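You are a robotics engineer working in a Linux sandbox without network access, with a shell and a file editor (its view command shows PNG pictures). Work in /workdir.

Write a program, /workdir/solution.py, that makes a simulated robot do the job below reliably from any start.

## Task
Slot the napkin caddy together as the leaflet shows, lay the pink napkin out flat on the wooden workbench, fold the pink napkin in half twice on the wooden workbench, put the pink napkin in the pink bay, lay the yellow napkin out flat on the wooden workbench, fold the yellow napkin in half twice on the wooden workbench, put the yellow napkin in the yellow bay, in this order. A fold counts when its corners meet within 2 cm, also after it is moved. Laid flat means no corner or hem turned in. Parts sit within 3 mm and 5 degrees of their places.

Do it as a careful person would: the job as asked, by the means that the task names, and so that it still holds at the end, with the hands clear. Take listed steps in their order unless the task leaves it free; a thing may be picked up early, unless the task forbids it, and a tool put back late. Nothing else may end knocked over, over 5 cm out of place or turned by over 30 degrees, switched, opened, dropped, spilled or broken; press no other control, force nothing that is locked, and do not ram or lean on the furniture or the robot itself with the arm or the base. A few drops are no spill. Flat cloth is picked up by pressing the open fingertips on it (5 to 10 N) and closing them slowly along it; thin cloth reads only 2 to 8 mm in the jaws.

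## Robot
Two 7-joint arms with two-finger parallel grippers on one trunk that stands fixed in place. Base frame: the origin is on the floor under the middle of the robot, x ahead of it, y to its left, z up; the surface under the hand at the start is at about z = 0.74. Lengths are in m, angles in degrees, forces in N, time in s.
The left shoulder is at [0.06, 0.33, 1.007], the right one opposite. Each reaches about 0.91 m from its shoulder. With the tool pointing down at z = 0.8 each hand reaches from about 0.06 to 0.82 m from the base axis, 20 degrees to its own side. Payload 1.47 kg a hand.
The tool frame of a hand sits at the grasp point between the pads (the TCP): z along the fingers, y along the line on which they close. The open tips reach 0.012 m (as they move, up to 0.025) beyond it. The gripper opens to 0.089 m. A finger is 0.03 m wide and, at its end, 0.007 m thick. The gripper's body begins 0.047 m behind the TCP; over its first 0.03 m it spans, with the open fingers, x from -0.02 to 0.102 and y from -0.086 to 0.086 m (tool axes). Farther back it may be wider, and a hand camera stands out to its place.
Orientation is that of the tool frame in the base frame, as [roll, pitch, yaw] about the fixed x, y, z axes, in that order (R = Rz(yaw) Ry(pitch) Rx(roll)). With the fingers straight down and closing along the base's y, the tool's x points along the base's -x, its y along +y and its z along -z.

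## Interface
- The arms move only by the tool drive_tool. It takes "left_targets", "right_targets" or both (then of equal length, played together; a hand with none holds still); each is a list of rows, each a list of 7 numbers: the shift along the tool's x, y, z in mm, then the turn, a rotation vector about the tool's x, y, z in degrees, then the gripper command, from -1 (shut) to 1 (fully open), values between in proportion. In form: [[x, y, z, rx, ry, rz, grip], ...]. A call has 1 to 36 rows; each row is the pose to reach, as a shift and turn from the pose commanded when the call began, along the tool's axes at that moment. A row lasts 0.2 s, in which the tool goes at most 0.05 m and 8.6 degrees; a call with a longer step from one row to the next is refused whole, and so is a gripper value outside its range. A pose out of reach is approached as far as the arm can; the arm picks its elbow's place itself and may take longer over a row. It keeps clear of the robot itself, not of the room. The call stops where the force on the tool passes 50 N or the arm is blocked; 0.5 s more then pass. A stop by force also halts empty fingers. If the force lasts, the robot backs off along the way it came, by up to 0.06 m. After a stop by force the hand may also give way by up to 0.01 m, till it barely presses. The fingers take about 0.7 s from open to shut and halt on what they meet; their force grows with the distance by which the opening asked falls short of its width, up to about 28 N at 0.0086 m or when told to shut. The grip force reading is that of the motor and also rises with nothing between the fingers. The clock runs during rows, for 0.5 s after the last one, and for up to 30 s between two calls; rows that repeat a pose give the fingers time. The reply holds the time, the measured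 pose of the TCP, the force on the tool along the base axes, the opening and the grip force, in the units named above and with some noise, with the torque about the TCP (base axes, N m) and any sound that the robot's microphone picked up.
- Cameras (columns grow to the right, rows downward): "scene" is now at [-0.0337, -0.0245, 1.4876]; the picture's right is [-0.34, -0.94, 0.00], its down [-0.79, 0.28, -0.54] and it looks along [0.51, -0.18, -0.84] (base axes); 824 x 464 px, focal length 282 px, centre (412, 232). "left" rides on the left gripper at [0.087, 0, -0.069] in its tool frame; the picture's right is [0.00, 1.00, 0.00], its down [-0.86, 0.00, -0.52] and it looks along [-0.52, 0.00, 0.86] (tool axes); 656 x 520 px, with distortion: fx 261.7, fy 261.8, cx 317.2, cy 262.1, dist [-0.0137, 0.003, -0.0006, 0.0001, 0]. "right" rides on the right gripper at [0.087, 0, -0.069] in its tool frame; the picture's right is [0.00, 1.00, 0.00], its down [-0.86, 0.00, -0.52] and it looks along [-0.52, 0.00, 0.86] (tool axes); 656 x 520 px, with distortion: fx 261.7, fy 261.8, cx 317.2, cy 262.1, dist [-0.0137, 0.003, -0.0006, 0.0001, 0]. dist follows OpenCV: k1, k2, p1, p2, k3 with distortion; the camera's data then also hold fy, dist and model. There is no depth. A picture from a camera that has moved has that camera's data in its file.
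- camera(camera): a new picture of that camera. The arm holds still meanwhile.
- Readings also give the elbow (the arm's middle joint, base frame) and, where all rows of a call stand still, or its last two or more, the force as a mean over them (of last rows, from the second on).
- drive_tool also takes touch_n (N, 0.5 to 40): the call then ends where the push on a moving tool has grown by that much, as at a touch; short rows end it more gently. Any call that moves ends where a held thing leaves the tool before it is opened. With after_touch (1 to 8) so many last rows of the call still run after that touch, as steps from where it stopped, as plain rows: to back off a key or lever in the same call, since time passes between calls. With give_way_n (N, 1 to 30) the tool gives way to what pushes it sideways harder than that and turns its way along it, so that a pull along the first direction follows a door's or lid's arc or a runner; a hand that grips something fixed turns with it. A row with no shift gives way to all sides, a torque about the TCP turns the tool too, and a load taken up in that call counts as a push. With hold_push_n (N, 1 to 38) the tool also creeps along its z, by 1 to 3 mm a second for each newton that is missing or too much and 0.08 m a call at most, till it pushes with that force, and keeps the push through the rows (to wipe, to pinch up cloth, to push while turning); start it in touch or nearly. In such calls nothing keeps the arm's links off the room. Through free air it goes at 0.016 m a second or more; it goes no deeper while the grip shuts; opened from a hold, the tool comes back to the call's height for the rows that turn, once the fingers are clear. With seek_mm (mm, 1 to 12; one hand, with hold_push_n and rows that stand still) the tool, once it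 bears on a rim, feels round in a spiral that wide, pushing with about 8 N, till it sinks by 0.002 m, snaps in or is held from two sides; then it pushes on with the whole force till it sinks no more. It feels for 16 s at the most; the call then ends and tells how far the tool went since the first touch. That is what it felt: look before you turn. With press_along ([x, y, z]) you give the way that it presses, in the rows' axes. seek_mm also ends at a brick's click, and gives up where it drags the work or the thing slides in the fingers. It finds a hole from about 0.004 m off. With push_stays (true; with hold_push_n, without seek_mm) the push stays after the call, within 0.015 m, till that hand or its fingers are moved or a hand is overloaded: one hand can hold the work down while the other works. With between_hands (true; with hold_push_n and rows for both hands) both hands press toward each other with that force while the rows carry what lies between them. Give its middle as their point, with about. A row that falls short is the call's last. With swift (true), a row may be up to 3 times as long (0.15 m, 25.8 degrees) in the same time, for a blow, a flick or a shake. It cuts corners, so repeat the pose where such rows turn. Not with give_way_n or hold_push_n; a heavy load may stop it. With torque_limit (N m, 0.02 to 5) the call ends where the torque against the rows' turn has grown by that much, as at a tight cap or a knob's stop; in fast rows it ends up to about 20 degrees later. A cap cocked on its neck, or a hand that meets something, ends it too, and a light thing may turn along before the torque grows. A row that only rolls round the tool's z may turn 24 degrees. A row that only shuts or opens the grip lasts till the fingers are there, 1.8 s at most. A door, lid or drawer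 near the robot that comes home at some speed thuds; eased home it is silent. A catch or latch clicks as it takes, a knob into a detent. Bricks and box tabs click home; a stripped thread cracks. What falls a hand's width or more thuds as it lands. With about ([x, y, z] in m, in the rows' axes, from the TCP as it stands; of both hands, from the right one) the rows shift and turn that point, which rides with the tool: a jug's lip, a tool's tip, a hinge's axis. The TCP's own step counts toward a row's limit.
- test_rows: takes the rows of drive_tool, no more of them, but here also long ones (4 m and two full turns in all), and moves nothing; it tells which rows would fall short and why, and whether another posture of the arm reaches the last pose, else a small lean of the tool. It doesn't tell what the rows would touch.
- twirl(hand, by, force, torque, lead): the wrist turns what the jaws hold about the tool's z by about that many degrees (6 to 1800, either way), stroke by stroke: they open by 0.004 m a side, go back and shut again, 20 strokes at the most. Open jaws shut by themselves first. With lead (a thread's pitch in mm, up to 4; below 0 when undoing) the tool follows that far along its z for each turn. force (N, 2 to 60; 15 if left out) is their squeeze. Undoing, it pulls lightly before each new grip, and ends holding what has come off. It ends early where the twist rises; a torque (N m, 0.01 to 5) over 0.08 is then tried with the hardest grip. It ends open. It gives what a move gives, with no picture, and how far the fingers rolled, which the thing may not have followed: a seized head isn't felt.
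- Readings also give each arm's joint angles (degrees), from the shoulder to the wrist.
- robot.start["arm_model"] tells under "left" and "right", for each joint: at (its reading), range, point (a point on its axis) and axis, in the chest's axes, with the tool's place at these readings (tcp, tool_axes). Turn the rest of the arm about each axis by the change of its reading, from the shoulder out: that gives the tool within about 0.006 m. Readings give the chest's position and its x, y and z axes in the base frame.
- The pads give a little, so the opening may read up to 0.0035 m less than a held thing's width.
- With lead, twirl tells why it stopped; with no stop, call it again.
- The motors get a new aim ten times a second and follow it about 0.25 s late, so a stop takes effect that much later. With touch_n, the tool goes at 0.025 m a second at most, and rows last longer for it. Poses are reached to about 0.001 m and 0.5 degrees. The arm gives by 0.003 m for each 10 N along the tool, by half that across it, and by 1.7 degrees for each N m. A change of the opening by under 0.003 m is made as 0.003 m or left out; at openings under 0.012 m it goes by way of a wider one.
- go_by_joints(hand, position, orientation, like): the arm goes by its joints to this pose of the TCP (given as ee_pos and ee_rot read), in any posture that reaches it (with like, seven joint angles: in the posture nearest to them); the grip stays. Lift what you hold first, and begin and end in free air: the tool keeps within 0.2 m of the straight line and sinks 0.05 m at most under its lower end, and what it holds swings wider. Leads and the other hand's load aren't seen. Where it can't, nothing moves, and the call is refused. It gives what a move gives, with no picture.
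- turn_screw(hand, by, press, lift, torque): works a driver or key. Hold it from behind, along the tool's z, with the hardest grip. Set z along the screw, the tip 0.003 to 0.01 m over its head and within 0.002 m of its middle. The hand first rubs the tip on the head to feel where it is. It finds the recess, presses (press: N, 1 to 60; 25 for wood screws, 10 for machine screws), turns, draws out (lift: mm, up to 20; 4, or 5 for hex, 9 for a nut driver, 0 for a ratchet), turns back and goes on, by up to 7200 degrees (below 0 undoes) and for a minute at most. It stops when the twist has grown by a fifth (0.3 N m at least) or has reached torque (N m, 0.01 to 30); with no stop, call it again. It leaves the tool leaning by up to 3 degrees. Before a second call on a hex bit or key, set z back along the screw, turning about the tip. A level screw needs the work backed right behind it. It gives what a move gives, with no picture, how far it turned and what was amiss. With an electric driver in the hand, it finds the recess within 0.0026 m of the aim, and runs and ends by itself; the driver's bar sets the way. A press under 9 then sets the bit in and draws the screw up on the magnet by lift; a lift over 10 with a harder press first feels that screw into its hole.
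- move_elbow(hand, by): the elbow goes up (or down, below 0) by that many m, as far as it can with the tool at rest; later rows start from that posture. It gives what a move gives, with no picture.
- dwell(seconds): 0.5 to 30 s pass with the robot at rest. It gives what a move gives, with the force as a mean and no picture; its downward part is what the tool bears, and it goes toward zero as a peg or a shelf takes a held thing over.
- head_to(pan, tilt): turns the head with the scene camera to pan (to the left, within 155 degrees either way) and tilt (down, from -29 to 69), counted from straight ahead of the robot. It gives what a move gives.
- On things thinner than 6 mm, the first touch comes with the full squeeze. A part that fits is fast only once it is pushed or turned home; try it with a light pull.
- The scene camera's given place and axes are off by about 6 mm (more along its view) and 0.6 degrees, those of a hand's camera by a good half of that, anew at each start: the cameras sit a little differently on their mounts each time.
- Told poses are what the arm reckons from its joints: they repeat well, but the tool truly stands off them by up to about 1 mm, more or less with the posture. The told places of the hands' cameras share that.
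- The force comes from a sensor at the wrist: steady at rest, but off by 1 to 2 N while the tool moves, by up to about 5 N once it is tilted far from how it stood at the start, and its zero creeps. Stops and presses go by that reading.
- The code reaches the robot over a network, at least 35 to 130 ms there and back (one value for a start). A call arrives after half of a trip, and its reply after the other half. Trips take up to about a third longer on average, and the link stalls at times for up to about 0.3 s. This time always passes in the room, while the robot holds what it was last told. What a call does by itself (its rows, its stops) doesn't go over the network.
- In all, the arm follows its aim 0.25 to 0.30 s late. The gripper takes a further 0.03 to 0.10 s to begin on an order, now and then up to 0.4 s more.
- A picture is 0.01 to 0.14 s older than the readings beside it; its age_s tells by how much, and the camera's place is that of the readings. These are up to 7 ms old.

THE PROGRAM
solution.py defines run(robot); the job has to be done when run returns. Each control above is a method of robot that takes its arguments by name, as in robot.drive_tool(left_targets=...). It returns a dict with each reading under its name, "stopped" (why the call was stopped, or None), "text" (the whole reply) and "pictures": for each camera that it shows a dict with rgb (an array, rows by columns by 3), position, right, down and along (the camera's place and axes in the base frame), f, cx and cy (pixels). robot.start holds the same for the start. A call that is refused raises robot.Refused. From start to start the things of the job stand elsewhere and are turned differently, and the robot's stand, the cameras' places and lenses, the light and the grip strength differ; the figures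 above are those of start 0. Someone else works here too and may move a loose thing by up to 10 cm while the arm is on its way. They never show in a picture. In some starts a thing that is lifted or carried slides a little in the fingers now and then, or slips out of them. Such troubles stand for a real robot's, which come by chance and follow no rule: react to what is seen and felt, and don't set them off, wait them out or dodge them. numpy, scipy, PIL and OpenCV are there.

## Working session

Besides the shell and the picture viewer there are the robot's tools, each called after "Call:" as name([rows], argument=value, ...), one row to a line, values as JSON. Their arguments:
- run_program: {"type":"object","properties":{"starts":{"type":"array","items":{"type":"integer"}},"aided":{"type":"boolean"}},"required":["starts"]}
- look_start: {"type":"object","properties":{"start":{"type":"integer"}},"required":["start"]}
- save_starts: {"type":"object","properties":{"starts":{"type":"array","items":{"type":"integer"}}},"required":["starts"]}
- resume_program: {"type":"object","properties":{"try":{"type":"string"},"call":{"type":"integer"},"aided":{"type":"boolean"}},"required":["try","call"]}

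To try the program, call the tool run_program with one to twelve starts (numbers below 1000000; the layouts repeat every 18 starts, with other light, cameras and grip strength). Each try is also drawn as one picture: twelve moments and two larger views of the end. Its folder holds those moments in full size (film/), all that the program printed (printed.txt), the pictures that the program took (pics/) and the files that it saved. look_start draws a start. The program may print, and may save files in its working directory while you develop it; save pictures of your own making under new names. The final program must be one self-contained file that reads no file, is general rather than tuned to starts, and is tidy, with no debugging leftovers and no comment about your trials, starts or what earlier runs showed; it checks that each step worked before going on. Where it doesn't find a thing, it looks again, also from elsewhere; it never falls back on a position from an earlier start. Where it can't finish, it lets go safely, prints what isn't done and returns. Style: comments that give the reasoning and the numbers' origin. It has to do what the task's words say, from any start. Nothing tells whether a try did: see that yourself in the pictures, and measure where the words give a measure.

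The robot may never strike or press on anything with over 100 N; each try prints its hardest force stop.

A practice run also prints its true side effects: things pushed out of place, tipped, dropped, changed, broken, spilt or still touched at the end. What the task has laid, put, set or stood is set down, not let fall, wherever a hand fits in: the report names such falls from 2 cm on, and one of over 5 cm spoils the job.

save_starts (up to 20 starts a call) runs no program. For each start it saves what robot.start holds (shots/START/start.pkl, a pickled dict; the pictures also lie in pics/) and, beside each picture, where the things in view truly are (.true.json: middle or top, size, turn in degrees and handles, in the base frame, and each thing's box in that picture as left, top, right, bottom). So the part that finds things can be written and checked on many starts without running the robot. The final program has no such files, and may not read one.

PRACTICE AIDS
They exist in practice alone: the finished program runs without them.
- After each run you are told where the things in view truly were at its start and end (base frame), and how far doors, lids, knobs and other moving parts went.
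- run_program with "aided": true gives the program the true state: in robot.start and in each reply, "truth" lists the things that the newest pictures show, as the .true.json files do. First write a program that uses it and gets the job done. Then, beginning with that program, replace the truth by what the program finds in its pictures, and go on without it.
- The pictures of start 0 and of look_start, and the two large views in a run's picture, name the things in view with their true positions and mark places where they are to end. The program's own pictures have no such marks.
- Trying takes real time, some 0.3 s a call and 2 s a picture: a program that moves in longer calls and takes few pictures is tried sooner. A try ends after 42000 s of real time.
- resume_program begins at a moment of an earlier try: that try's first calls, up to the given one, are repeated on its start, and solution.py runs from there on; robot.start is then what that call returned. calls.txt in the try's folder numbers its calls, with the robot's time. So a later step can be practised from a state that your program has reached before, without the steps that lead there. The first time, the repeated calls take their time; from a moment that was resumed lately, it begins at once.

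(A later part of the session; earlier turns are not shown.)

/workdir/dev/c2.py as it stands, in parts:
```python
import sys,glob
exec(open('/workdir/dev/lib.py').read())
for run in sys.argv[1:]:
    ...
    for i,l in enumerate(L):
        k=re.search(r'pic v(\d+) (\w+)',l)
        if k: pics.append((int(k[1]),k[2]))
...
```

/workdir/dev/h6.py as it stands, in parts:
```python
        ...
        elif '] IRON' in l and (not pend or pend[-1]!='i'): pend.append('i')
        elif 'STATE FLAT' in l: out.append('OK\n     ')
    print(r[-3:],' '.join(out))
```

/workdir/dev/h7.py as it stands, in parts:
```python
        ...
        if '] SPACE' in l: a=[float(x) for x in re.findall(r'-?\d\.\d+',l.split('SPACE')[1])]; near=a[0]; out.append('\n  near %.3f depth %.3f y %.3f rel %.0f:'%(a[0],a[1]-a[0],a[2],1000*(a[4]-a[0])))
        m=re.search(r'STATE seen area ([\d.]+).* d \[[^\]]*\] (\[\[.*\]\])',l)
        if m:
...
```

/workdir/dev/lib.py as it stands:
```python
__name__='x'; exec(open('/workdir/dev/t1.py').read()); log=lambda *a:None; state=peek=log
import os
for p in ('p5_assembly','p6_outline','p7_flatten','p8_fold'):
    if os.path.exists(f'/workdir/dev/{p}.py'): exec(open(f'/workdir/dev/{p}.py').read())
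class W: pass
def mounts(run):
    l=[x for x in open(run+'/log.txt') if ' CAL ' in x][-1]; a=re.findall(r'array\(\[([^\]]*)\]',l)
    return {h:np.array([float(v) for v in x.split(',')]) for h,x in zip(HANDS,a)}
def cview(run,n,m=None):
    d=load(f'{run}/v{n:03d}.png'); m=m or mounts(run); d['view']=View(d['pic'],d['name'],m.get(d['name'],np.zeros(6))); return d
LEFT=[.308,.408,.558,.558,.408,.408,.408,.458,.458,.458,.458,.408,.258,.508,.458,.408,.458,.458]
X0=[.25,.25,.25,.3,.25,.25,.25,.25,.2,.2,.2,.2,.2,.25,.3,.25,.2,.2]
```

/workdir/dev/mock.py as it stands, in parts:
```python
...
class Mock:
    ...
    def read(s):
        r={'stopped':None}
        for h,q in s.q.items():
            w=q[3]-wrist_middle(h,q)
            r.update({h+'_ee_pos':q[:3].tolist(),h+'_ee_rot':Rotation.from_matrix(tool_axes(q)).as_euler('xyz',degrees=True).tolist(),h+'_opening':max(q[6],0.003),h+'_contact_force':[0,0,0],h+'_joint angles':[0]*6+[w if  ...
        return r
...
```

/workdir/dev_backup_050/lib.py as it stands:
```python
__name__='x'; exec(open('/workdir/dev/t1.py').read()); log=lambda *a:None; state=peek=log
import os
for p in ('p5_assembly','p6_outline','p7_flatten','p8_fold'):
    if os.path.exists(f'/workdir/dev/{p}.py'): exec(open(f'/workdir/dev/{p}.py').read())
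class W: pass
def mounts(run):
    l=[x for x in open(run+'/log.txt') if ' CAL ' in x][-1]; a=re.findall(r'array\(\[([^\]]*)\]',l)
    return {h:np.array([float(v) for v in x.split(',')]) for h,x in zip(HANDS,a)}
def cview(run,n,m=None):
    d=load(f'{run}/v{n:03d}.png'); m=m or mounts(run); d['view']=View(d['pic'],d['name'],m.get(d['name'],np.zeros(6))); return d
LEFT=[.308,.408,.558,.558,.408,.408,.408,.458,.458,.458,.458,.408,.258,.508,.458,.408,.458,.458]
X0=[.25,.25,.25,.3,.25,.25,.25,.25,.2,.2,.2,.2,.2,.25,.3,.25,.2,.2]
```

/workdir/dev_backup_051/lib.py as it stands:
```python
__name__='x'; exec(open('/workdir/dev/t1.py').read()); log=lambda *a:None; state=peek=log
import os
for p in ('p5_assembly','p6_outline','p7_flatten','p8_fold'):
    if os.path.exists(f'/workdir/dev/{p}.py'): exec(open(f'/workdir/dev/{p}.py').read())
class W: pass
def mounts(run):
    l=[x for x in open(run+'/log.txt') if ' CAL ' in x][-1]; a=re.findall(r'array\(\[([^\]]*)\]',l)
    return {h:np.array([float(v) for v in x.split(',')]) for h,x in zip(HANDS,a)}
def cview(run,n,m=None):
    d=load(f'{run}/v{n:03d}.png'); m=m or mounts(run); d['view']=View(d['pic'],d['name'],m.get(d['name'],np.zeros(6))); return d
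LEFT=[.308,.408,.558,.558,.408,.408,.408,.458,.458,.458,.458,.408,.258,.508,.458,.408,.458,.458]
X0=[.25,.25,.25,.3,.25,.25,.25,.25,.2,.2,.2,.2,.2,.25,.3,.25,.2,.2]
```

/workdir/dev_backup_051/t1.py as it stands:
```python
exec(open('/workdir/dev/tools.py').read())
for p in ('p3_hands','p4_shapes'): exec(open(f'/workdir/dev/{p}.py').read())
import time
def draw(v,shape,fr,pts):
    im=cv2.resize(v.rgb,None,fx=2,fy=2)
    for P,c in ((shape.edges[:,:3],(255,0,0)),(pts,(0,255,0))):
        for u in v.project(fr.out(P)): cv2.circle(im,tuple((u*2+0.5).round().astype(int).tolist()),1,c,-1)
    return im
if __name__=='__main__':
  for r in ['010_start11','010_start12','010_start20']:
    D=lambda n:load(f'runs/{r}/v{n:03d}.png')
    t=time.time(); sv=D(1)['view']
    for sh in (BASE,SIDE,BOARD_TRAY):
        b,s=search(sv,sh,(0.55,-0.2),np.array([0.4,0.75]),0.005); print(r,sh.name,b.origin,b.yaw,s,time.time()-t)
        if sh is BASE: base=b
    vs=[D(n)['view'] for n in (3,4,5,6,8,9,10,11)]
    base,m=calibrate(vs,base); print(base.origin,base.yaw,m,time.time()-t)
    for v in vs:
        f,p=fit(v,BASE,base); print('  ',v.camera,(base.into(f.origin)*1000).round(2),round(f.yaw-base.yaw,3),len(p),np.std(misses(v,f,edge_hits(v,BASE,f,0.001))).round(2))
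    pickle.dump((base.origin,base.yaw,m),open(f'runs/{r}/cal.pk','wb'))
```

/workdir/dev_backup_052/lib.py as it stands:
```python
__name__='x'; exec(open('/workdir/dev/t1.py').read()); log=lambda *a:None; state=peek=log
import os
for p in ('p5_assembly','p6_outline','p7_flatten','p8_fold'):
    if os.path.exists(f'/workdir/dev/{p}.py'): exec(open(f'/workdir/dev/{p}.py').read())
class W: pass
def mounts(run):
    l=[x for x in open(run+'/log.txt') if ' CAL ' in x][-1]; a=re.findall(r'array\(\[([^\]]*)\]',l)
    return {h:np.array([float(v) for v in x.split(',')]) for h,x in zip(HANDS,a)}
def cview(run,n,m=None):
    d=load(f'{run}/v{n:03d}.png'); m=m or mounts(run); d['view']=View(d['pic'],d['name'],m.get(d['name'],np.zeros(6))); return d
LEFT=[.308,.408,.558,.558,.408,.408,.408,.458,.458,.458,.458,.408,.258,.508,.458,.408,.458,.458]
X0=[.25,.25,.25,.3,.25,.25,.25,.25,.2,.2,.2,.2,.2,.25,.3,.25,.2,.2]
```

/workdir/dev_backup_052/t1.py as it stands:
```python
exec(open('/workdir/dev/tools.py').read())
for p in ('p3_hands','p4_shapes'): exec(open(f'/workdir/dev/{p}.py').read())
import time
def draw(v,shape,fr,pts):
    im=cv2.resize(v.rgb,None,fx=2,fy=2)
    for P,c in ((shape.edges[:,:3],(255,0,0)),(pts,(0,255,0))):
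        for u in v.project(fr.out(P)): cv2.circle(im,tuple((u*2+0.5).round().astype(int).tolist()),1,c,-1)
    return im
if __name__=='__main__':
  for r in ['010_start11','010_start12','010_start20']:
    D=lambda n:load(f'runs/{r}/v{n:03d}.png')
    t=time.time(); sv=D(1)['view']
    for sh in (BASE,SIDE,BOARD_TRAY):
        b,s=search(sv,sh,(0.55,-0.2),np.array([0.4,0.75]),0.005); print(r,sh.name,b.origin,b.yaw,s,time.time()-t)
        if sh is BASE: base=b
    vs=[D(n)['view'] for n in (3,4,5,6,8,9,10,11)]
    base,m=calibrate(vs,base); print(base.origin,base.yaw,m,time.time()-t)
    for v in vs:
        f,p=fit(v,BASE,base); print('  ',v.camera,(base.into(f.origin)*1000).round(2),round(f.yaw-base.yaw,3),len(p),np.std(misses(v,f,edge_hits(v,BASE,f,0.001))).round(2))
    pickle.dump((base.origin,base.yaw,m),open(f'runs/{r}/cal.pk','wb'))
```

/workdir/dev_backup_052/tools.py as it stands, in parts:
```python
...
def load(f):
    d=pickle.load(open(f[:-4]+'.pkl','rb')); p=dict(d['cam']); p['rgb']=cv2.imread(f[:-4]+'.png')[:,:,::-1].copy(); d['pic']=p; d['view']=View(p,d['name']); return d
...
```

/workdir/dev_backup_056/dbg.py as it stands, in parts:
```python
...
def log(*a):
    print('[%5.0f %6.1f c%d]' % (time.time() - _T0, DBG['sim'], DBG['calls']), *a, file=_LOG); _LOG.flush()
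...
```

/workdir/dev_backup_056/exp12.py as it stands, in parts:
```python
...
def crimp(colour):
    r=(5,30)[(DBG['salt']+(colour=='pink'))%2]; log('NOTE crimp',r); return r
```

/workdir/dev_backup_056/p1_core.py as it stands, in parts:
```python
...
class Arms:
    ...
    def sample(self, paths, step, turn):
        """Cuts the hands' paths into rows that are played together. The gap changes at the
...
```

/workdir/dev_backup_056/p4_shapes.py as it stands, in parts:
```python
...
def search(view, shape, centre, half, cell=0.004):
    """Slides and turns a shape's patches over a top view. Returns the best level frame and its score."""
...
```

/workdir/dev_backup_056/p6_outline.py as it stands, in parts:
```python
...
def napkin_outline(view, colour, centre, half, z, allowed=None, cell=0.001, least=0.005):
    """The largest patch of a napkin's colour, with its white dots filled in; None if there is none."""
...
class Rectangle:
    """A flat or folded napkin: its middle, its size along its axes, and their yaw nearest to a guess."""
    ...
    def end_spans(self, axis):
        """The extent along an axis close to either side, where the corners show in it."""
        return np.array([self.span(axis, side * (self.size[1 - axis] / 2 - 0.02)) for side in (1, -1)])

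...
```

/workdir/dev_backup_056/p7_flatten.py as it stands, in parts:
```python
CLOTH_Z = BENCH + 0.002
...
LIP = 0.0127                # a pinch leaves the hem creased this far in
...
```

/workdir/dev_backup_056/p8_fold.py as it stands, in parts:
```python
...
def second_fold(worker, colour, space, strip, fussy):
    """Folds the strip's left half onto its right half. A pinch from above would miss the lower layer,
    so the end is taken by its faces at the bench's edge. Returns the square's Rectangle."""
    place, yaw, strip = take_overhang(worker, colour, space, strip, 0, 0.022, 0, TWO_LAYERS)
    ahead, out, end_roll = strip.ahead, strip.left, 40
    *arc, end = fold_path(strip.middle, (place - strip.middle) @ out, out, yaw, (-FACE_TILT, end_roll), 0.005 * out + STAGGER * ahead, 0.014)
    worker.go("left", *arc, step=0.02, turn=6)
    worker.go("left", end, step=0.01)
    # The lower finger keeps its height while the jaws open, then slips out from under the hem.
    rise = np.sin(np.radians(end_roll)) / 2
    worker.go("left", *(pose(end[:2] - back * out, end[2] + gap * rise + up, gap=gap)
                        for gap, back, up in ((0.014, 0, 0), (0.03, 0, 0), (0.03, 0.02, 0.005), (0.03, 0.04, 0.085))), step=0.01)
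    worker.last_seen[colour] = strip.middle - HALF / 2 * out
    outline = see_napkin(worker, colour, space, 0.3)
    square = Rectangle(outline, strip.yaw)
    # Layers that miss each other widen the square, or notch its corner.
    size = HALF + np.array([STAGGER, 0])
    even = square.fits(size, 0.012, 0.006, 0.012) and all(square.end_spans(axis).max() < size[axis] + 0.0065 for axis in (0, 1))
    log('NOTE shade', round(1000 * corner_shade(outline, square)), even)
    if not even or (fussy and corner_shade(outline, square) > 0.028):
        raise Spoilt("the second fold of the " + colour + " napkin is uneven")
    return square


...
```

View /workdir/dev/v.png

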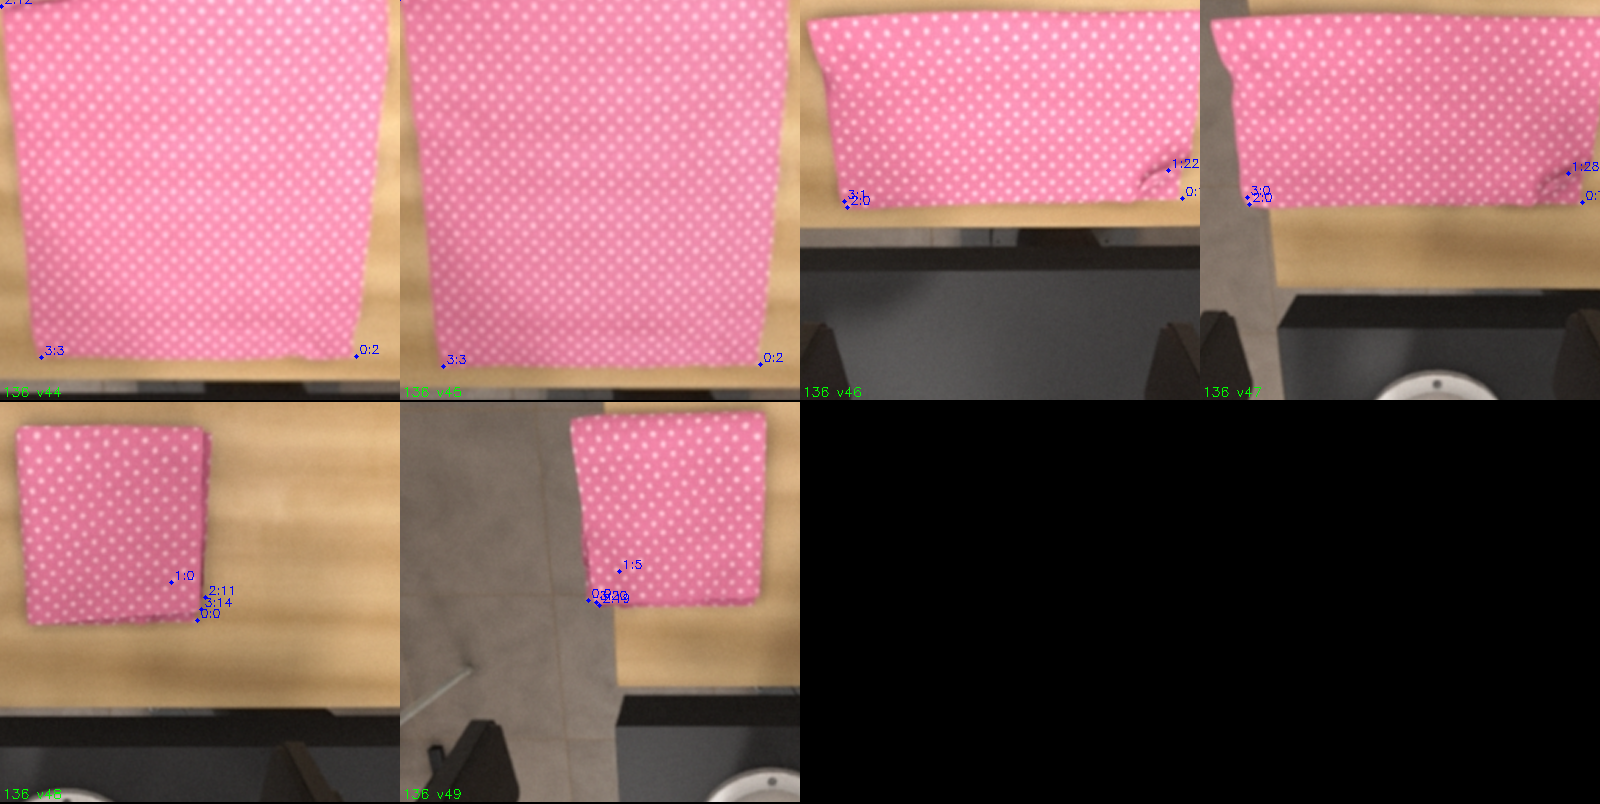

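```bash
cd /workdir; cat dev/p6_outline.py; cat dev/h3.py | head -40
```

```text
NAPKIN = 0.2555             # side of a napkin, measured on one lying flat
DOT_PITCH = 0.00884         # its dots form a square lattice that runs along the diagonals


def fit_line(points):
    """Middle, direction (first to last point) and scatter of a run of points."""
    middle = points.mean(0)
    _, spread, axes = np.linalg.svd(points - middle, full_matrices=False)
    along = axes[0] * np.sign(axes[0] @ (points[-1] - points[0]) or 1.0)
    return middle, along, spread[1] / np.sqrt(len(points))


def crossing(point_a, along_a, point_b, along_b):
    return point_a + along_a * np.linalg.lstsq(np.column_stack([along_a, -along_b]), point_b - point_a, rcond=None)[0][0]


def paleness(rgb):
    """Peaks on the white dots of either napkin, whatever the shade."""
    red, green = hues(rgb, 0.6)
    return -np.abs(red - green)


class Outline:
    """A napkin's silhouette on a top view: points 1 mm apart, anticlockwise from above."""

    def __init__(self, top, mask):
        self.top, self.mask = top, mask
        contour = max(cv2.findContours(mask.astype(np.uint8), cv2.RETR_EXTERNAL, cv2.CHAIN_APPROX_NONE)[0], key=len)
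        points = top.place(ndimage.gaussian_filter1d(contour[:, 0, ::-1].astype(float), 1.2, axis=0, mode="wrap"))
        following = np.roll(points, -1, 0)
        area = np.sum(points[:, 0] * following[:, 1] - points[:, 1] * following[:, 0]) / 2
        points = points if area > 0 else points[::-1]
        loop = np.vstack([points, points[:1]])
        run = np.concatenate([[0], np.cumsum(np.linalg.norm(np.diff(loop, axis=0), axis=1))])
        self.points = np.column_stack([np.interp(np.arange(0, run[-1], 0.001), run, c) for c in loop.T])
        self.area = mask.sum() * top.cell ** 2
        self.middle = top.grid[mask].mean(0)
        self.dots = paleness(top.rgb)
        self.whole = not (ndimage.binary_dilation(mask, iterations=3) & ~top.seen).any()

    def run(self, start, stop):
        return self.points[np.arange(start, stop, 1 if stop > start else -1) % len(self.points)]

    def hem(self, index, reach=14):
        """The point of the outline at an index, and the outward normal there."""
        middle, along, _ = fit_line(self.run(index - reach, index + reach + 1))
        return middle, np.array([along[1], -along[0]])

    def leaves(self, start, out):
        """Where a straight way from inside leaves the cloth."""
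        way = start + np.arange(0, 0.25, 0.001)[:, None] * out
        return way[(self.top.sample(self.mask, way) > 0.5).argmin()]

    def touches(self, outline, within=0.015):
        return outline is not None and cKDTree(self.points).query(outline.points)[0].min() < within

    def rectangle(self):
        """The rectangle that the outline follows, with each side on the median of its stretch of
        outline. Returns its corners, anticlockwise, and how far each is from the cloth."""
        corners = cv2.boxPoints(cv2.minAreaRect(self.points.astype(np.float32) * 1000)).astype(float) / 1000
        corners = corners[np.argsort([heading(c - self.middle) for c in corners])]
        sides = []
        for a, b in zip(corners, np.roll(corners, -1, 0)):
            along, length = unit(b - a), np.linalg.norm(b - a)
            offset = self.points - a
            run, depth = offset @ along, offset @ [-along[1], along[0]]
            near = (np.abs(run / length - 0.5) < 0.38) & (depth < 0.03)
            if near.sum() < 20:
                sides.append((a, along))
                continue
            line = cv2.fitLine(self.points[near].astype(np.float32) * 1000, cv2.DIST_L1, 0, 0.01, 0.001).ravel()
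            sides.append((line[2:] / 1000, line[:2]))
        corners = np.array([crossing(*sides[k - 1], *sides[k]) for k in range(4)])
        return corners, cKDTree(self.points).query(corners)[0]

    def lattice(self, place, radius=0.011):
        """Direction (mod 90 degrees) and clearness of the dot lattice round a place."""
        offset = self.top.grid - place
        near = self.mask & (np.abs(offset).max(2) < 2.5 * radius)
        near &= ndimage.binary_erosion(self.mask, iterations=2)
        if near.sum() < 100:
            return 0.0, 0.0
        offset = offset[near]
        weight = np.exp(-(offset ** 2).sum(1) / (2 * radius ** 2))
        dots = self.dots[near] - np.average(self.dots[near], weights=weight)
        angles = np.arange(0, 180, 3.0)
        along = offset @ direction(angles)
        # A raised patch looks coarser and a sloping one finer, so three pitches are tried.
        waves = np.max([np.abs((weight * dots) @ np.exp(2j * np.pi * along / (DOT_PITCH * k))) for k in (0.88, 1.0, 1.12)], 0)
        both = np.sqrt(waves[:30] * waves[30:]) / np.sqrt(weight.sum() * (weight * dots ** 2).sum())
        return angles[both.argmax()], both.max()

    def corners(self):
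        """Every sharp bend of the outline, with how much it looks like a corner of the cloth itself."""
        back, ahead = np.roll(self.points, 25, 0) - self.points, np.roll(self.points, -25, 0) - self.points
        opening = np.degrees(np.arctan2(ahead[:, 0] * back[:, 1] - ahead[:, 1] * back[:, 0], (back * ahead).sum(1))) % 360
        smooth = ndimage.gaussian_filter1d(opening, 3, mode="wrap")
        found = []
        for index in np.flatnonzero((smooth == ndimage.minimum_filter1d(smooth, 41, mode="wrap")) & (smooth < 135)):
            first, second = fit_line(self.run(index - 10, index - 42)), fit_line(self.run(index + 10, index + 42))
            out = -unit(first[1] + second[1])
            near = self.run(index - 12, index + 13)
            index += int((near @ out).argmax()) - 12
            tip = self.points[index % len(self.points)]
            angle = np.degrees(np.arccos(np.clip(first[1] @ second[1], -1, 1)))
            rows, clear = self.lattice(tip - 0.024 * out)
            skew = [abs(wrap(heading(leg[1]) - rows - 45, 90)) for leg in (first, second)]
            found.append(dict(index=index % len(self.points), tip=tip, out=out, angle=angle, skew=skew, clear=clear,
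                              blunt=(crossing(*first[:2], *second[:2]) - tip) @ out, rough=max(first[2], second[2])))
        return found


def napkin_outline(view, colour, centre, half, z, allowed=None, cell=0.001, least=0.005):
    """The largest patch of a napkin's colour, with its white dots filled in; None if there is none."""
    top = TopView(view, centre, half, z, cell)
    mask = colour_masks(top.rgb, top.wood)[colour] & top.seen
    if allowed is not None:
        mask &= allowed(top)
    mask = mask.astype(np.uint8)
    mask = cv2.morphologyEx(mask, cv2.MORPH_CLOSE, cv2.getStructuringElement(cv2.MORPH_ELLIPSE, (7, 7)))
    mask = cv2.morphologyEx(mask, cv2.MORPH_OPEN, np.ones((3, 3), np.uint8))
    labels, count = ndimage.label(mask)
    if count == 0:
        return None
    sizes = np.bincount(labels.ravel())[1:]
    if sizes.max() < least / top.cell ** 2:
        return None
    return Outline(top, ndimage.binary_fill_holes(labels == sizes.argmax() + 1))


class Rectangle:
    """A flat or folded napkin: its middle, its size along its axes, and their yaw nearest to a guess."""

    def __init__(self, outline, yaw):
        corners, self.gaps = outline.rectangle()
        sides = np.roll(corners, -1, 0) - corners
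        turns = np.array([wrap(heading(side) - yaw, 90) for side in sides])
        self.yaw = yaw + np.average(turns, weights=np.linalg.norm(sides, axis=1))
        self.ahead, self.left = direction(self.yaw), direction(self.yaw + 90)
        self.middle = corners.mean(0)
        axes = np.column_stack([self.ahead, self.left])
        self.size = 2 * np.abs((corners - self.middle) @ axes).mean(0)
        self.points = (outline.points - self.middle) @ axes
        # Where the cloth reaches farthest along the diagonals: far left, far right, near left, near right.
        self.tips = self.points[(self.points @ [[1, 1, -1, -1], [1, -1, 1, -1]]).argmax(0)]
        beyond = (np.abs(self.points) - self.size / 2).max(1)
        self.bulge, self.dent = beyond.max(), -beyond.min()
        log('RECT', self.middle, round(self.yaw, 1), (self.size * 1000).round(1), (self.gaps * 1000).round(1), round(self.bulge * 1000, 1), round(self.dent * 1000, 1), 'spans', (1000 * np.array([self.end_spans(0), self.end_spans(1)])).round().ravel(), 'far', round(1000 * np.linalg.norm(self.tips[0] - self.tips[1]), 1))

    def span(self, axis, aside):
        """The cloth's extent along an axis, so far beside the middle."""
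        band = self.points[np.abs(self.points[:, 1 - axis] - aside) < 0.008, axis]
        return np.median(band[band > 0]) - np.median(band[band < 0]) if (band > 0).any() and (band < 0).any() else 0.0

    def end_spans(self, axis):
        """The extent along an axis close to either side, where the corners show in it."""
        return np.array([self.span(axis, side * (self.size[1 - axis] / 2 - 0.02)) for side in (1, -1)])

    def fits(self, size, under, over, rough):
        """True if no side is more than under or over a size, and the outline strays by no more than rough."""
        off = self.size - size
        return (off + under).min() > 0 and off.max() < over and max(self.gaps.max(), self.bulge, self.dent) < rough


def bench_edge(top, outward):
    """The edge of the bench's top that faces along a base axis, as a point and its outward normal, or None.
    Red less blue is over twice as high on the wood as on the floor, also where the wood is overexposed."""
    masks = colour_masks(top.rgb, top.wood)
    warmth = ndimage.gaussian_filter(top.rgb[..., 0].astype(float) - top.rgb[..., 2], 1)
    labels, count = ndimage.label(top.seen & (warmth > 0.58 * np.median(warmth[masks["wood"] & top.seen])))
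    if count == 0:
        return None
    bench = labels == np.bincount(labels.ravel())[1:].argmax() + 1
    depth = np.where(bench, top.grid @ outward, -np.inf)
    last = bench & (depth == depth.max(np.abs(outward).argmax(), keepdims=True))
    hidden = ndimage.binary_opening(masks["pink"] | masks["yellow"]) | ~top.seen
    points = top.grid[last & ~ndimage.binary_dilation(hidden, iterations=4, border_value=1)]
    inliers = points
    for tolerance in (0.01, 0.004, 0.002):
        if len(inliers) < 50:
            return None
        line = cv2.fitLine(inliers.astype(np.float32) * 1000, cv2.DIST_L1, 0, 0.01, 0.001).ravel().astype(float)
        point, normal = line[2:] / 1000, np.array([line[1], -line[0]])
        inliers = points[np.abs((points - point) @ normal) < tolerance]
    normal *= np.sign(normal @ outward)
    return (point + top.cell / 2 * normal, normal) if normal @ outward > 0.95 and len(inliers) > len(points) / 2 else None
import pickle,cv2,numpy as np
from scipy import ndimage
D=sorted(pickle.load(open('/workdir/dev/f2.pkl','rb')),key=lambda d:d['sp'])
u,v=np.mgrid[-70:15,-70:15]
for d in D:
    L=np.log(d['crop'].sum(2)); L=ndimage.grey_opening(ndimage.gaussian_filter(L,0.5),footprint=cv2.getStructuringElement(cv2.MORPH_ELLIPSE,(7,7)))
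    G=ndimage.gaussian_gradient_magnitude(L,1.2)
    inside=ndimage.distance_transform_edt(d['mask'])>5
    f=[]
    for dep in (12,15,18):
        reg=inside&(u>-45)&(v>-45)&(u<-dep)&(v<-dep+6)
        f.append(np.sort(G[reg])[-25])
    print(d['run'][-3:],d['pic'],'%d'%d['sp'],d['col'][0],(np.array(f)*1000).round(),'size',(d['size']*1000).round(),'gap %.0f b%.0f d%.0f'%(d['gaps'].max()*1000,d['bulge']*1000,d['dent']*1000),(np.array(d['spans'])*1000).round().ravel())
```

```bash
cd /workdir; cat > dev/h8.py <<'E'
import sys,glob,pickle
exec(open('/workdir/dev/lib.py').read())
from multiprocessing import Pool
def events(run):
    L=open(run+'/log.txt').read().split('\n'); ev=[]; cur=None; pic=None; col='pink'; st=None
    for l in L:
        k=re.search(r'pic v(\d+) (\w+)',l)
        if k: pic=int(k[1])
        if 'STATE INBAY' in l and cur: cur['bay']=np.array(eval(l[l.index('[['):l.rindex(']]')+2]))
        if '] SPACE' in l and ev: col='yellow'
        if '] STATE' in l: st=np.array(eval(l[l.index('[['):l.rindex(']]')+2]))
        if 'STATE FLAT' in l:
            far=np.argsort(-st[:,0]); o=sorted(far[:2],key=lambda i:-st[i,1])+sorted(far[2:],key=lambda i:-st[i,1])
            cur=dict(run=run,col=col,order=o,flat=st[o],flatpic=pic,lips=[],spoilt=None,faces=[]); ev.append(cur)
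        if cur is None or cur['spoilt']: continue
        if '] LIP' in l: cur['lips'].append([round(1e4*x) for x in eval(re.search(r'LIP (\[[^\]]*\])',l)[1])])
        if 'STATE seen' in l and cur['lips'] and 'f1' not in cur: cur['f1']=st[cur['order']]; cur['f1pic']=pic
        if '] FACE' in l: cur['faces'].append(round(1e4*float(l.split()[-1])))
        if 'STATE FOLD2' in l or 'NOTE shade' in l or ('SPOILT the second' in l and 'f2' not in cur): cur['f2']=st[cur['order']]; cur['f2pic']=pic
        if 'NOTE crimp' in l: cur['crimp']=int(l.split()[-1])
        if 'SPOILT' in l: cur['spoilt']=l.split('SPOILT')[1].strip()
    return ev
def feat(e):
    if 'f1' not in e: return e
    v=cview(e['run'],e['f1pic'])['view']; o=napkin_outline(v,e['col'],e['f1'][:,:2].mean(0)+[0.06,0],0.3,CLOTH_Z,lambda t:np.abs(t.grid-e['f1'][:,:2].mean(0)-[.06,0]).max(2)<0.16)
    s=Rectangle(o,0); e['strip']=dict(size=s.size,gaps=s.gaps,bulge=s.bulge,dent=s.dent,spans=s.end_spans(0))
    light = ndimage.gaussian_filter(np.log(o.top.rgb.sum(2) + 1.0), 0.5)
    undotted = ndimage.grey_opening(light, footprint=cv2.getStructuringElement(cv2.MORPH_ELLIPSE, (7, 7)))
    slope = ndimage.gaussian_gradient_magnitude(undotted, 1.2) * (ndimage.distance_transform_edt(o.mask) > 5)
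    e['sh']=[]; e['crops']=[]
    for side in (-1,1):
        P=lambda d:s.middle+(d-s.size/2)*[1,side]@[s.ahead,s.left]
        e['sh'].append([round(1000*np.sort(o.top.sample(slope,P(np.mgrid[a:45,b:45].reshape(2,-1).T/1000)))[-25]) for a,b in ((16,10),(18,14))])
        g=P(np.moveaxis(np.mgrid[70:-10:-1,-10:70],0,-1)/1000); e['crops'].append(np.dstack([o.top.sample(o.top.rgb[...,c],g) for c in range(3)]))
    return e
if __name__=='x':
    E=[e for r in sorted(sum((glob.glob(a) for a in sys.argv[1:]),[])) for e in events(r)]
    E=[feat(e) for e in E]; pickle.dump(E,open('/workdir/dev/f1.pkl','wb'))
    sp=lambda c:round(1000*max(np.linalg.norm(a-b) for a in c for b in c))
    for e in E:
        d=[round(1000*np.linalg.norm(e['f1'][i]-e['f1'][i+2])) for i in (0,1)] if 'f1' in e else None
        print(e['run'][5:8],e['run'][-3:],e['col'][0],e['flatpic'],'z',*((e['flat'][:,2]-0.741)*1000).round().astype(int),'lip',*e['lips'],'f1',d,'sh',*e.get('sh',''),'F',*e['faces'],'f2',sp(e['f2']) if 'f2' in e else '-','bay',sp(e['bay']) if 'bay' in e else '-',e.get('crimp',''),(e['spoilt'] or '')[:16])
E
python3 dev/h8.py 'runs/052_start*' 'runs/054_start*' 'runs/056_start*' 2>&1 | tr -d ','
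```

```text
052 109 p 48 z 9 10 0 4 lip [16 16] f1 [2 5] sh [7 7] [5 5] F 24 40 36 f2 13 bay 24  
052 109 y 65 z 10 9 0 0 lip [16 16] f1 [3 5] sh [7 6] [4 4] F 24 32 f2 10 bay 15  
052 110 p 51 z 8 3 2 3 lip [16 16] f1 [3 5] sh [9 9] [8 6] F 20 32 f2 6 bay 16  
052 110 y 73 z 3 8 1 0 lip [16 16] f1 [8 11] sh [11 11] [12 11] F 23 32 f2 14 bay 17  
052 111 p 46 z 7 14 0 5 lip [17 17] f1 [5 4] sh [8 8] [15 12] F 24 31 f2 10 bay 15  
052 111 y 64 z 9 10 0 0 lip [17 17] f1 [6 7] sh [10 9] [8 8] F 24 31 f2 23 bay 29  
052 112 p 58 z 9 0 1 6 lip [15 15] f1 [9 19] sh [8 8] [11 8] F 25 43 37 f2 32 bay 24  
052 112 y 75 z 2 9 0 0 lip [0 15] f1 [16 8] sh [16 13] [10 10] F 25 37 f2 20 bay 23  
052 113 p 49 z 12 10 0 9 lip [16 16] f1 [6 2] sh [6 6] [5 4] F 23 32 f2 10 bay 17  
052 113 y 64 z 9 8 0 7 lip [16 16] f1 [13 17] sh [7 6] [7 6] F 23 40 32 f2 31 bay 38  
052 114 p 44 z 0 15 0 0 lip [4 16] f1 [79 48] sh [27 27] [52 52] F f2 - bay -  the first fold o
052 114 p 49 z 11 11 6 0 lip [16 16] f1 [7 4] sh [6 5] [6 6] F 24 36 f2 10 bay 18  
052 114 y 78 z 0 0 11 5 lip [0 16] f1 [1 18] sh [7 6] [10 10] F 24 32 f2 18 bay 18  
052 115 p 45 z 10 14 0 11 lip [15 15] f1 [7 4] sh [11 11] [6 6] F 24 32 f2 13 bay 15  
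052 115 y 60 z 10 9 0 0 lip [15 15] f1 [10 8] sh [12 12] [6 6] F 24 32 f2 17 bay 24  
052 116 p 68 z 0 0 4 -1 lip [15 20] f1 [25 48] sh [6 6] [4 4] F f2 - bay -  the first fold o
052 116 p 74 z 2 10 9 13 lip [15 15] f1 [52 21] sh [8 7] [7 6] F f2 - bay -  the first fold o
052 116 p 88 z 4 13 0 -1 lip [0 20] f1 [25 29] sh [28 17] [4 4] F f2 - bay -  the first fold o
052 117 p 45 z 11 17 10 0 lip [15 15] f1 [3 8] sh [9 9] [16 15] F 23 30 f2 14 bay 16  
052 117 y 60 z 10 2 0 0 lip [15 15] f1 [4 7] sh [7 7] [10 9] F 23 30 f2 11 bay 14  
052 118 p 43 z 0 1 0 13 lip [16 16] f1 [24 6] sh [16 14] [13 12] F 24 32 f2 28 bay 28  
052 118 y 59 z 10 11 0 0 lip [16 16] f1 [9 4] sh [8 8] [8 8] F 24 32 f2 13 bay 21  
052 119 p 56 z 5 9 6 14 lip [17 17] f1 [21 5] sh [22 20] [7 7] F 25 36 f2 19 bay 15  
052 119 y 71 z 10 7 0 0 lip [17 17] f1 [11 8] sh [8 8] [8 8] F 25 31 f2 22 bay 19  
054 120 p 44 z 9 8 0 6 lip [15 15] f1 [3 5] sh [7 7] [8 8] F 19 f2 17 bay -  the second fold 
054 120 p 54 z 11 9 7 6 lip [15 15] f1 [4 4] sh [8 7] [7 7] F 19 f2 18 bay -  the second fold 
054 120 p 70 z 10 9 2 0 lip [15 15] f1 [5 7] sh [10 9] [12 12] F 23 30 f2 24 bay 32  
054 120 y 90 z 10 9 0 8 lip [15 15] f1 [9 3] sh [11 10] [9 8] F 19 f2 29 bay -  the second fold 
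054 121 p 48 z 10 6 0 0 lip [16 16] f1 [6 9] sh [7 6] [8 8] F 23 31 f2 15 bay 17  
054 121 y 68 z 9 9 0 1 lip [16 16] f1 [18 5] sh [9 9] [10 10] F 23 31 f2 33 bay 213  
054 122 p 54 z 0 0 0 0 lip [0 0] f1 [18 23] sh [9 9] [12 8] F f2 - bay -  the first fold o
054 122 p 60 z 8 8 8 8 lip [15 0] f1 [18 5] sh [11 10] [11 8] F 19 33 f2 18 bay 27  
054 122 y 78 z 10 3 9 0 lip [15 0] f1 [1 15] sh [9 9] [11 10] F f2 - bay -  the folded yello
054 122 y 90 z 7 4 5 0 lip [15 0] f1 [2 10] sh [10 10] [12 8] F f2 - bay -  the folded yello
054 123 p 44 z 11 9 0 7 lip [17 17] f1 [1 3] sh [9 9] [7 7] F 19 f2 21 bay -  the second fold 
054 123 p 58 z 7 9 9 9 lip [19 17] f1 [3 5] sh [10 10] [6 6] F 19 f2 16 bay -  the second fold 
054 123 p 80 z 7 13 0 10 lip [17 17] f1 [1 3] sh [8 7] [7 7] F 24 31 f2 11 bay 5  
054 124 p 74 z 0 0 1 9 lip [0 15] f1 [14 11] sh [15 10] [9 8] F 24 36 f2 25 bay 10  
054 125 p 43 z 9 10 6 6 lip [16 16] f1 [1 2] sh [8 8] [8 7] F 24 f2 17 bay -  the second fold 
054 125 p 57 z 9 7 9 9 lip [16 16] f1 [2 6] sh [8 6] [9 7] F 24 f2 11 bay -  the second fold 
054 125 p 69 z 11 10 8 5 lip [16 16] f1 [3 7] sh [8 8] [8 7] F 24 f2 17 bay -  the second fold 
054 126 p 63 z 8 5 6 0 lip [15 15] f1 [2 11] sh [6 6] [7 7] F 25 f2 20 bay -  the second fold 
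054 127 p 53 z 9 9 0 9 lip [17 17] f1 [2 4] sh [10 10] [7 7] F 21 f2 26 bay -  the second fold 
054 127 p 72 z 10 8 7 9 lip [17 17] f1 [4 2] sh [12 11] [7 6] F 23 f2 12 bay -  the second fold 
054 128 p 43 z 11 11 0 10 lip [15 15] f1 [3 4] sh [12 12] [9 9] F 24 f2 12 bay -  the second fold 
054 128 p 69 z 0 0 0 0 lip [0 0] f1 [15 11] sh [12 12] [15 13] F 20 33 f2 25 bay 23  
054 128 y 94 z 0 7 0 0 lip [0 15] f1 None sh F f2 - bay -  
054 129 p 50 z 10 8 0 11 lip [17 17] f1 [2 8] sh [9 9] [8 7] F 19 f2 18 bay -  the second fold 
054 129 p 63 z 9 8 0 0 lip [17 17] f1 [1 11] sh [7 6] [8 7] F 24 31 f2 15 bay 17  
054 129 y 95 z 7 0 5 0 lip [17 17] f1 None sh F f2 - bay -  
054 130 p 45 z 9 8 0 0 lip [17 17] f1 [14 37] sh [11 11] [8 8] F f2 - bay -  the first fold o
054 130 p 71 z 9 9 0 0 lip [17 17] f1 [1 3] sh [11 11] [7 7] F 23 33 f2 15 bay 20  
054 131 p 55 z 8 9 0 14 lip [17 17] f1 [3 1] sh [10 9] [12 10] F 24 f2 13 bay -  the second fold 
054 131 p 75 z 3 10 1 10 lip [17 17] f1 [7 2] sh [10 10] [9 7] F 24 31 f2 13 bay 12  
054 131 y 92 z 10 6 0 0 lip [17 17] f1 [8 13] sh [10 10] [11 10] F 20 31 f2 21 bay 18  
056 132 p 45 z 9 6 0 0 lip [14 14] f1 [2 13] sh [10 9] [7 6] F 25 32 f2 14 bay 13 30 
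056 132 y 67 z 9 9 3 0 lip [14 14] f1 [5 2] sh [10 10] [8 8] F 22 32 f2 16 bay 9 5 
056 133 p 49 z 12 12 0 0 lip [15 15] f1 [2 8] sh [11 10] [5 4] F 25 35 f2 26 bay 12 5 
056 133 y 75 z 10 9 0 0 lip [15 15] f1 [3 5] sh [11 11] [7 6] F 25 32 f2 16 bay 14 30 
056 134 p 63 z 11 13 14 0 lip [16 16] f1 [5 2] sh [6 6] [7 7] F 24 36 f2 17 bay 17 5 
056 134 y 86 z 10 9 0 0 lip [16 16] f1 [3 7] sh [5 5] [5 4] F 24 32 f2 14 bay 15 30 
056 135 p 53 z 9 0 0 3 lip [15 0] [15 15] f1 [22 22] sh [9 9] [19 12] F 22 f2 40 bay -  the second fold 
056 135 p 75 z 12 5 0 0 lip [15 15] f1 [16 16] sh [8 8] [6 6] F 22 f2 32 bay -  the second fold 
056 136 p 45 z 10 0 3 2 lip [16 0] [16 16] f1 [5 38] sh [8 8] [64 62] F 19 36 f2 35 bay 40 30 
056 136 y 67 z 8 10 5 4 lip [16 16] f1 [21 3] sh [18 14] [7 6] F f2 - bay -  the first fold o
056 136 y 89 z 9 4 0 4 lip [16 16] f1 [9 10] sh [10 10] [6 6] F 24 32 f2 17 bay 13 5 
056 138 p 62 z 0 10 0 1 lip [0 17] [20 17] f1 [28 14] sh [15 8] [6 6] F f2 - bay -  the first fold o
056 138 p 68 z 5 16 8 0 lip [17 17] f1 [6 8] sh [7 7] [7 7] F 20 32 f2 17 bay 13 30 
056 138 y 90 z 10 12 0 6 lip [17 17] f1 [14 10] sh [10 9] [10 10] F 23 f2 23 bay -  the second fold 
056 138 y 114 z 11 2 1 0 lip [17 17] f1 [17 14] sh [13 12] [7 6] F 20 f2 28 bay -  the second fold 
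056 139 p 44 z 0 10 0 2 lip [16 16] f1 [9 2] sh [9 7] [8 7] F 20 32 f2 16 bay 9 5 
056 139 y 79 z 6 0 9 9 lip [16 16] f1 [10 12] sh [13 13] [14 14] F 20 32 f2 21 bay 17 30 
056 140 p 47 z 5 9 0 3 lip [16 16] f1 [7 9] sh [11 10] [8 8] F 24 32 f2 18 bay 10 30 
056 140 y 69 z 10 9 3 7 lip [16 16] f1 [6 3] sh [9 9] [8 8] F 24 32 f2 18 bay 10 5 
056 142 p 72 z 10 3 8 0 lip [16 0] [16 19] f1 [8 23] sh [10 9] [31 17] F 100 92 24 f2 25 bay -  the second fold 
056 142 p 97 z 0 11 0 0 lip [19 16] f1 [23 6] sh [18 12] [8 8] F f2 - bay -  the first fold o
056 143 p 46 z 11 0 9 2 lip [16 20] f1 [14 31] sh [9 8] [9 8] F f2 - bay -  the first fold o
056 143 p 57 z 9 14 3 0 lip [16 16] f1 [8 6] sh [13 11] [5 5] F 20 36 f2 12 bay 13 30 
```

```bash
cd /workdir; cat > dev/h9.py <<'E'
import pickle,numpy as np,re,sys
E=pickle.load(open('/workdir/dev/f1.pkl','rb'))
f=lambda v:','.join('%d'%round(1000*x) for x in v)
for e in E:
    if e['run'][5:8]<sys.argv[1] or 'f2' not in e: continue
    # order A,B,C,D
    c=e['f2']; s='%s %s f1 A-C %s B-D %s | f2 B %s A %s C %s'%(e['run'][-3:],e['col'][0],f(e['f1'][0]-e['f1'][2]),f(e['f1'][1]-e['f1'][3]),f(c[1]-c[3]),f(c[0]-c[3]),f(c[2]-c[3]))
    if 'bay' in e:
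        b=e['bay'][e['order']]; s+=' | bay z %s xy %s %s %s cr%s'%(f(b[[3,1,0,2],2]-0.749),*[f((b[i]-b[3])[:2]) for i in (1,0,2)],e['crimp'])
    print(s)
E
python3 dev/h9.py 056; grep -h " TP \(face\|up\) " runs/056_start1{32,33,34,38,39,40,43}/log.txt | cut -d']' -f2 | sed 's/ v[0-9]* / /' | paste - - 
```

```text
132 p f1 A-C -1,2,0 B-D -2,3,13 | f2 B -2,2,7 A 9,-5,6 C 10,0,10 | bay z 2,0,1,0 xy 4,-1 -7,-7 -4,-1 cr30
132 y f1 A-C -5,0,1 B-D 0,-2,1 | f2 B 0,-1,1 A 10,-7,2 C 14,-6,3 | bay z 2,1,0,0 xy -1,2 7,6 6,4 cr5
133 p f1 A-C -1,-2,0 B-D 7,0,4 | f2 B 7,0,3 A 10,2,8 C 17,5,19 | bay z 7,2,0,0 xy -7,-1 -9,-2 1,2 cr5
133 y f1 A-C 0,-3,1 B-D 3,1,4 | f2 B 3,0,4 A 11,0,6 C 11,0,11 | bay z 14,3,2,0 xy -2,1 7,3 1,0 cr30
134 p f1 A-C -3,4,2 B-D -1,2,0 | f2 B -2,1,0 A 7,-4,6 C 14,4,4 | bay z 14,11,0,0 xy 3,-3 -4,-8 1,0 cr5
134 y f1 A-C 0,-3,1 B-D -4,-6,0 | f2 B -5,-6,0 A 3,-12,3 C 2,-13,4 | bay z 8,3,0,0 xy -6,8 2,12 -1,12 cr30
135 p f1 A-C -21,-7,0 B-D 16,5,15 | f2 B 14,1,9 A 19,-10,3 C 31,-6,24
135 p f1 A-C -14,-7,1 B-D 14,3,8 | f2 B 15,3,7 A 14,-6,14 C 27,-7,16
136 p f1 A-C -5,-1,-1 B-D 24,21,21 | f2 B 28,21,0 A 19,-2,11 C 11,1,14 | bay z 8,1,0,0 xy -25,24 -1,-2 8,1 cr30
136 y f1 A-C -6,-3,6 B-D 5,-7,6 | f2 B 5,-7,3 A 11,-7,2 C 14,-5,8 | bay z 7,0,0,0 xy 4,7 6,8 8,8 cr5
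138 p f1 A-C -1,5,3 B-D -6,5,0 | f2 B -5,6,0 A 9,-1,3 C 11,7,6 | bay z 6,7,1,0 xy 4,4 -6,-1 4,8 cr30
138 y f1 A-C -14,-1,0 B-D 3,-10,0 | f2 B 2,-8,0 A 10,-4,9 C 21,2,9
138 y f1 A-C -15,-8,-1 B-D 13,1,4 | f2 B 11,0,8 A 13,-5,9 C 26,-7,7
139 p f1 A-C -1,-6,6 B-D 1,-1,1 | f2 B 1,-1,2 A 12,-6,4 C 12,-5,10 | bay z 8,4,1,0 xy 2,0 -5,-2 1,0 cr5
139 y f1 A-C -8,-4,-4 B-D 11,4,4 | f2 B 12,5,4 A 11,-8,5 C 19,-9,1 | bay z 5,1,1,0 xy 10,-7 6,9 9,10 cr30
140 p f1 A-C 4,1,6 B-D -8,1,3 | f2 B -7,1,4 A 7,-2,6 C 7,-1,15 | bay z 6,7,1,0 xy 8,-1 5,-2 8,1 cr30
140 y f1 A-C -3,-4,3 B-D -2,2,0 | f2 B -2,0,0 A 12,-4,2 C 15,-4,5 | bay z 2,1,0,0 xy -3,-1 6,3 3,0 cr5
142 p f1 A-C 0,8,1 B-D -15,12,13 | f2 B -20,10,12 A -14,-3,4 C -14,6,6
143 p f1 A-C -3,-7,0 B-D -2,-2,5 | f2 B -2,-2,5 A 4,0,10 C 7,-5,8 | bay z 11,5,2,0 xy 3,-3 2,0 7,-2 cr30
 TP face left D -15,-1,10 BAC 1,1,-3 -5,1,7 1,1,7 sp 12	 TP up right D -60,-51,120 BAC -4,-2,2 7,-7,-1 4,-1,2 sp 13
 TP face left D -14,-1,10 BAC -1,1,0 -7,1,9 -4,2,11 sp 12	 TP up right D -57,-51,120 BAC -1,-2,0 7,-6,0 6,-4,1 sp 9
 TP face left D -19,-1,9 BAC 0,1,6 0,2,8 2,2,9 sp 9	 TP up right D -57,-56,114 BAC 7,-2,5 9,-4,6 -1,0,7 sp 12
 TP face left D -16,-1,9 BAC -1,1,3 -1,1,9 0,1,7 sp 9	 TP up right D -56,-49,108 BAC -2,-4,10 7,-6,11 1,-4,13 sp 14
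 TP face left D -16,-1,18 BAC 1,0,-8 -3,2,-2 8,2,3 sp 12	 TP up right D -49,-43,110 BAC -3,-3,2 3,-12,11 -1,-4,14 sp 17
 TP face left D -10,-1,14 BAC -6,1,-7 -13,1,0 -12,1,-2 sp 13	 TP up right D -55,-44,115 BAC -7,-9,3 1,-14,4 -2,-14,4 sp 15
 TP face left D -21,-1,11 BAC 5,1,-6 -1,2,8 7,1,7 sp 15	 TP up right D -55,-58,113 BAC -3,5,0 6,-3,4 -2,7,8 sp 13
 TP face left D -14,-1,9 BAC 0,1,0 -5,2,8 -4,2,8 sp 10	 TP up right D -54,-48,115 BAC -2,-1,4 5,-4,6 -1,-2,8 sp 9
 TP face left D -11,-1,7 BAC 8,1,11 -8,1,7 -9,2,14 sp 17	 TP up right D -62,-50,118 BAC 10,6,6 6,-10,1 9,-11,2 sp 17
 TP face left D -19,0,17 BAC 1,0,-7 -2,1,7 -1,1,3 sp 15	 TP up right D -45,-53,116 BAC -8,-1,-1 -5,-3,4 -8,-1,6 sp 10
 TP face left D -17,-1,14 BAC 1,2,-4 -3,1,9 -2,2,9 sp 14	 TP up right D -52,-55,118 BAC -3,1,1 6,-3,1 3,-1,2 sp 10
 TP face left D -15,-1,13 BAC -1,0,-3 1,1,0 -3,2,2 sp 5	 TP up right D -50,-50,111 BAC -3,-5,5 -2,-2,9 -7,-5,10 sp 13
```

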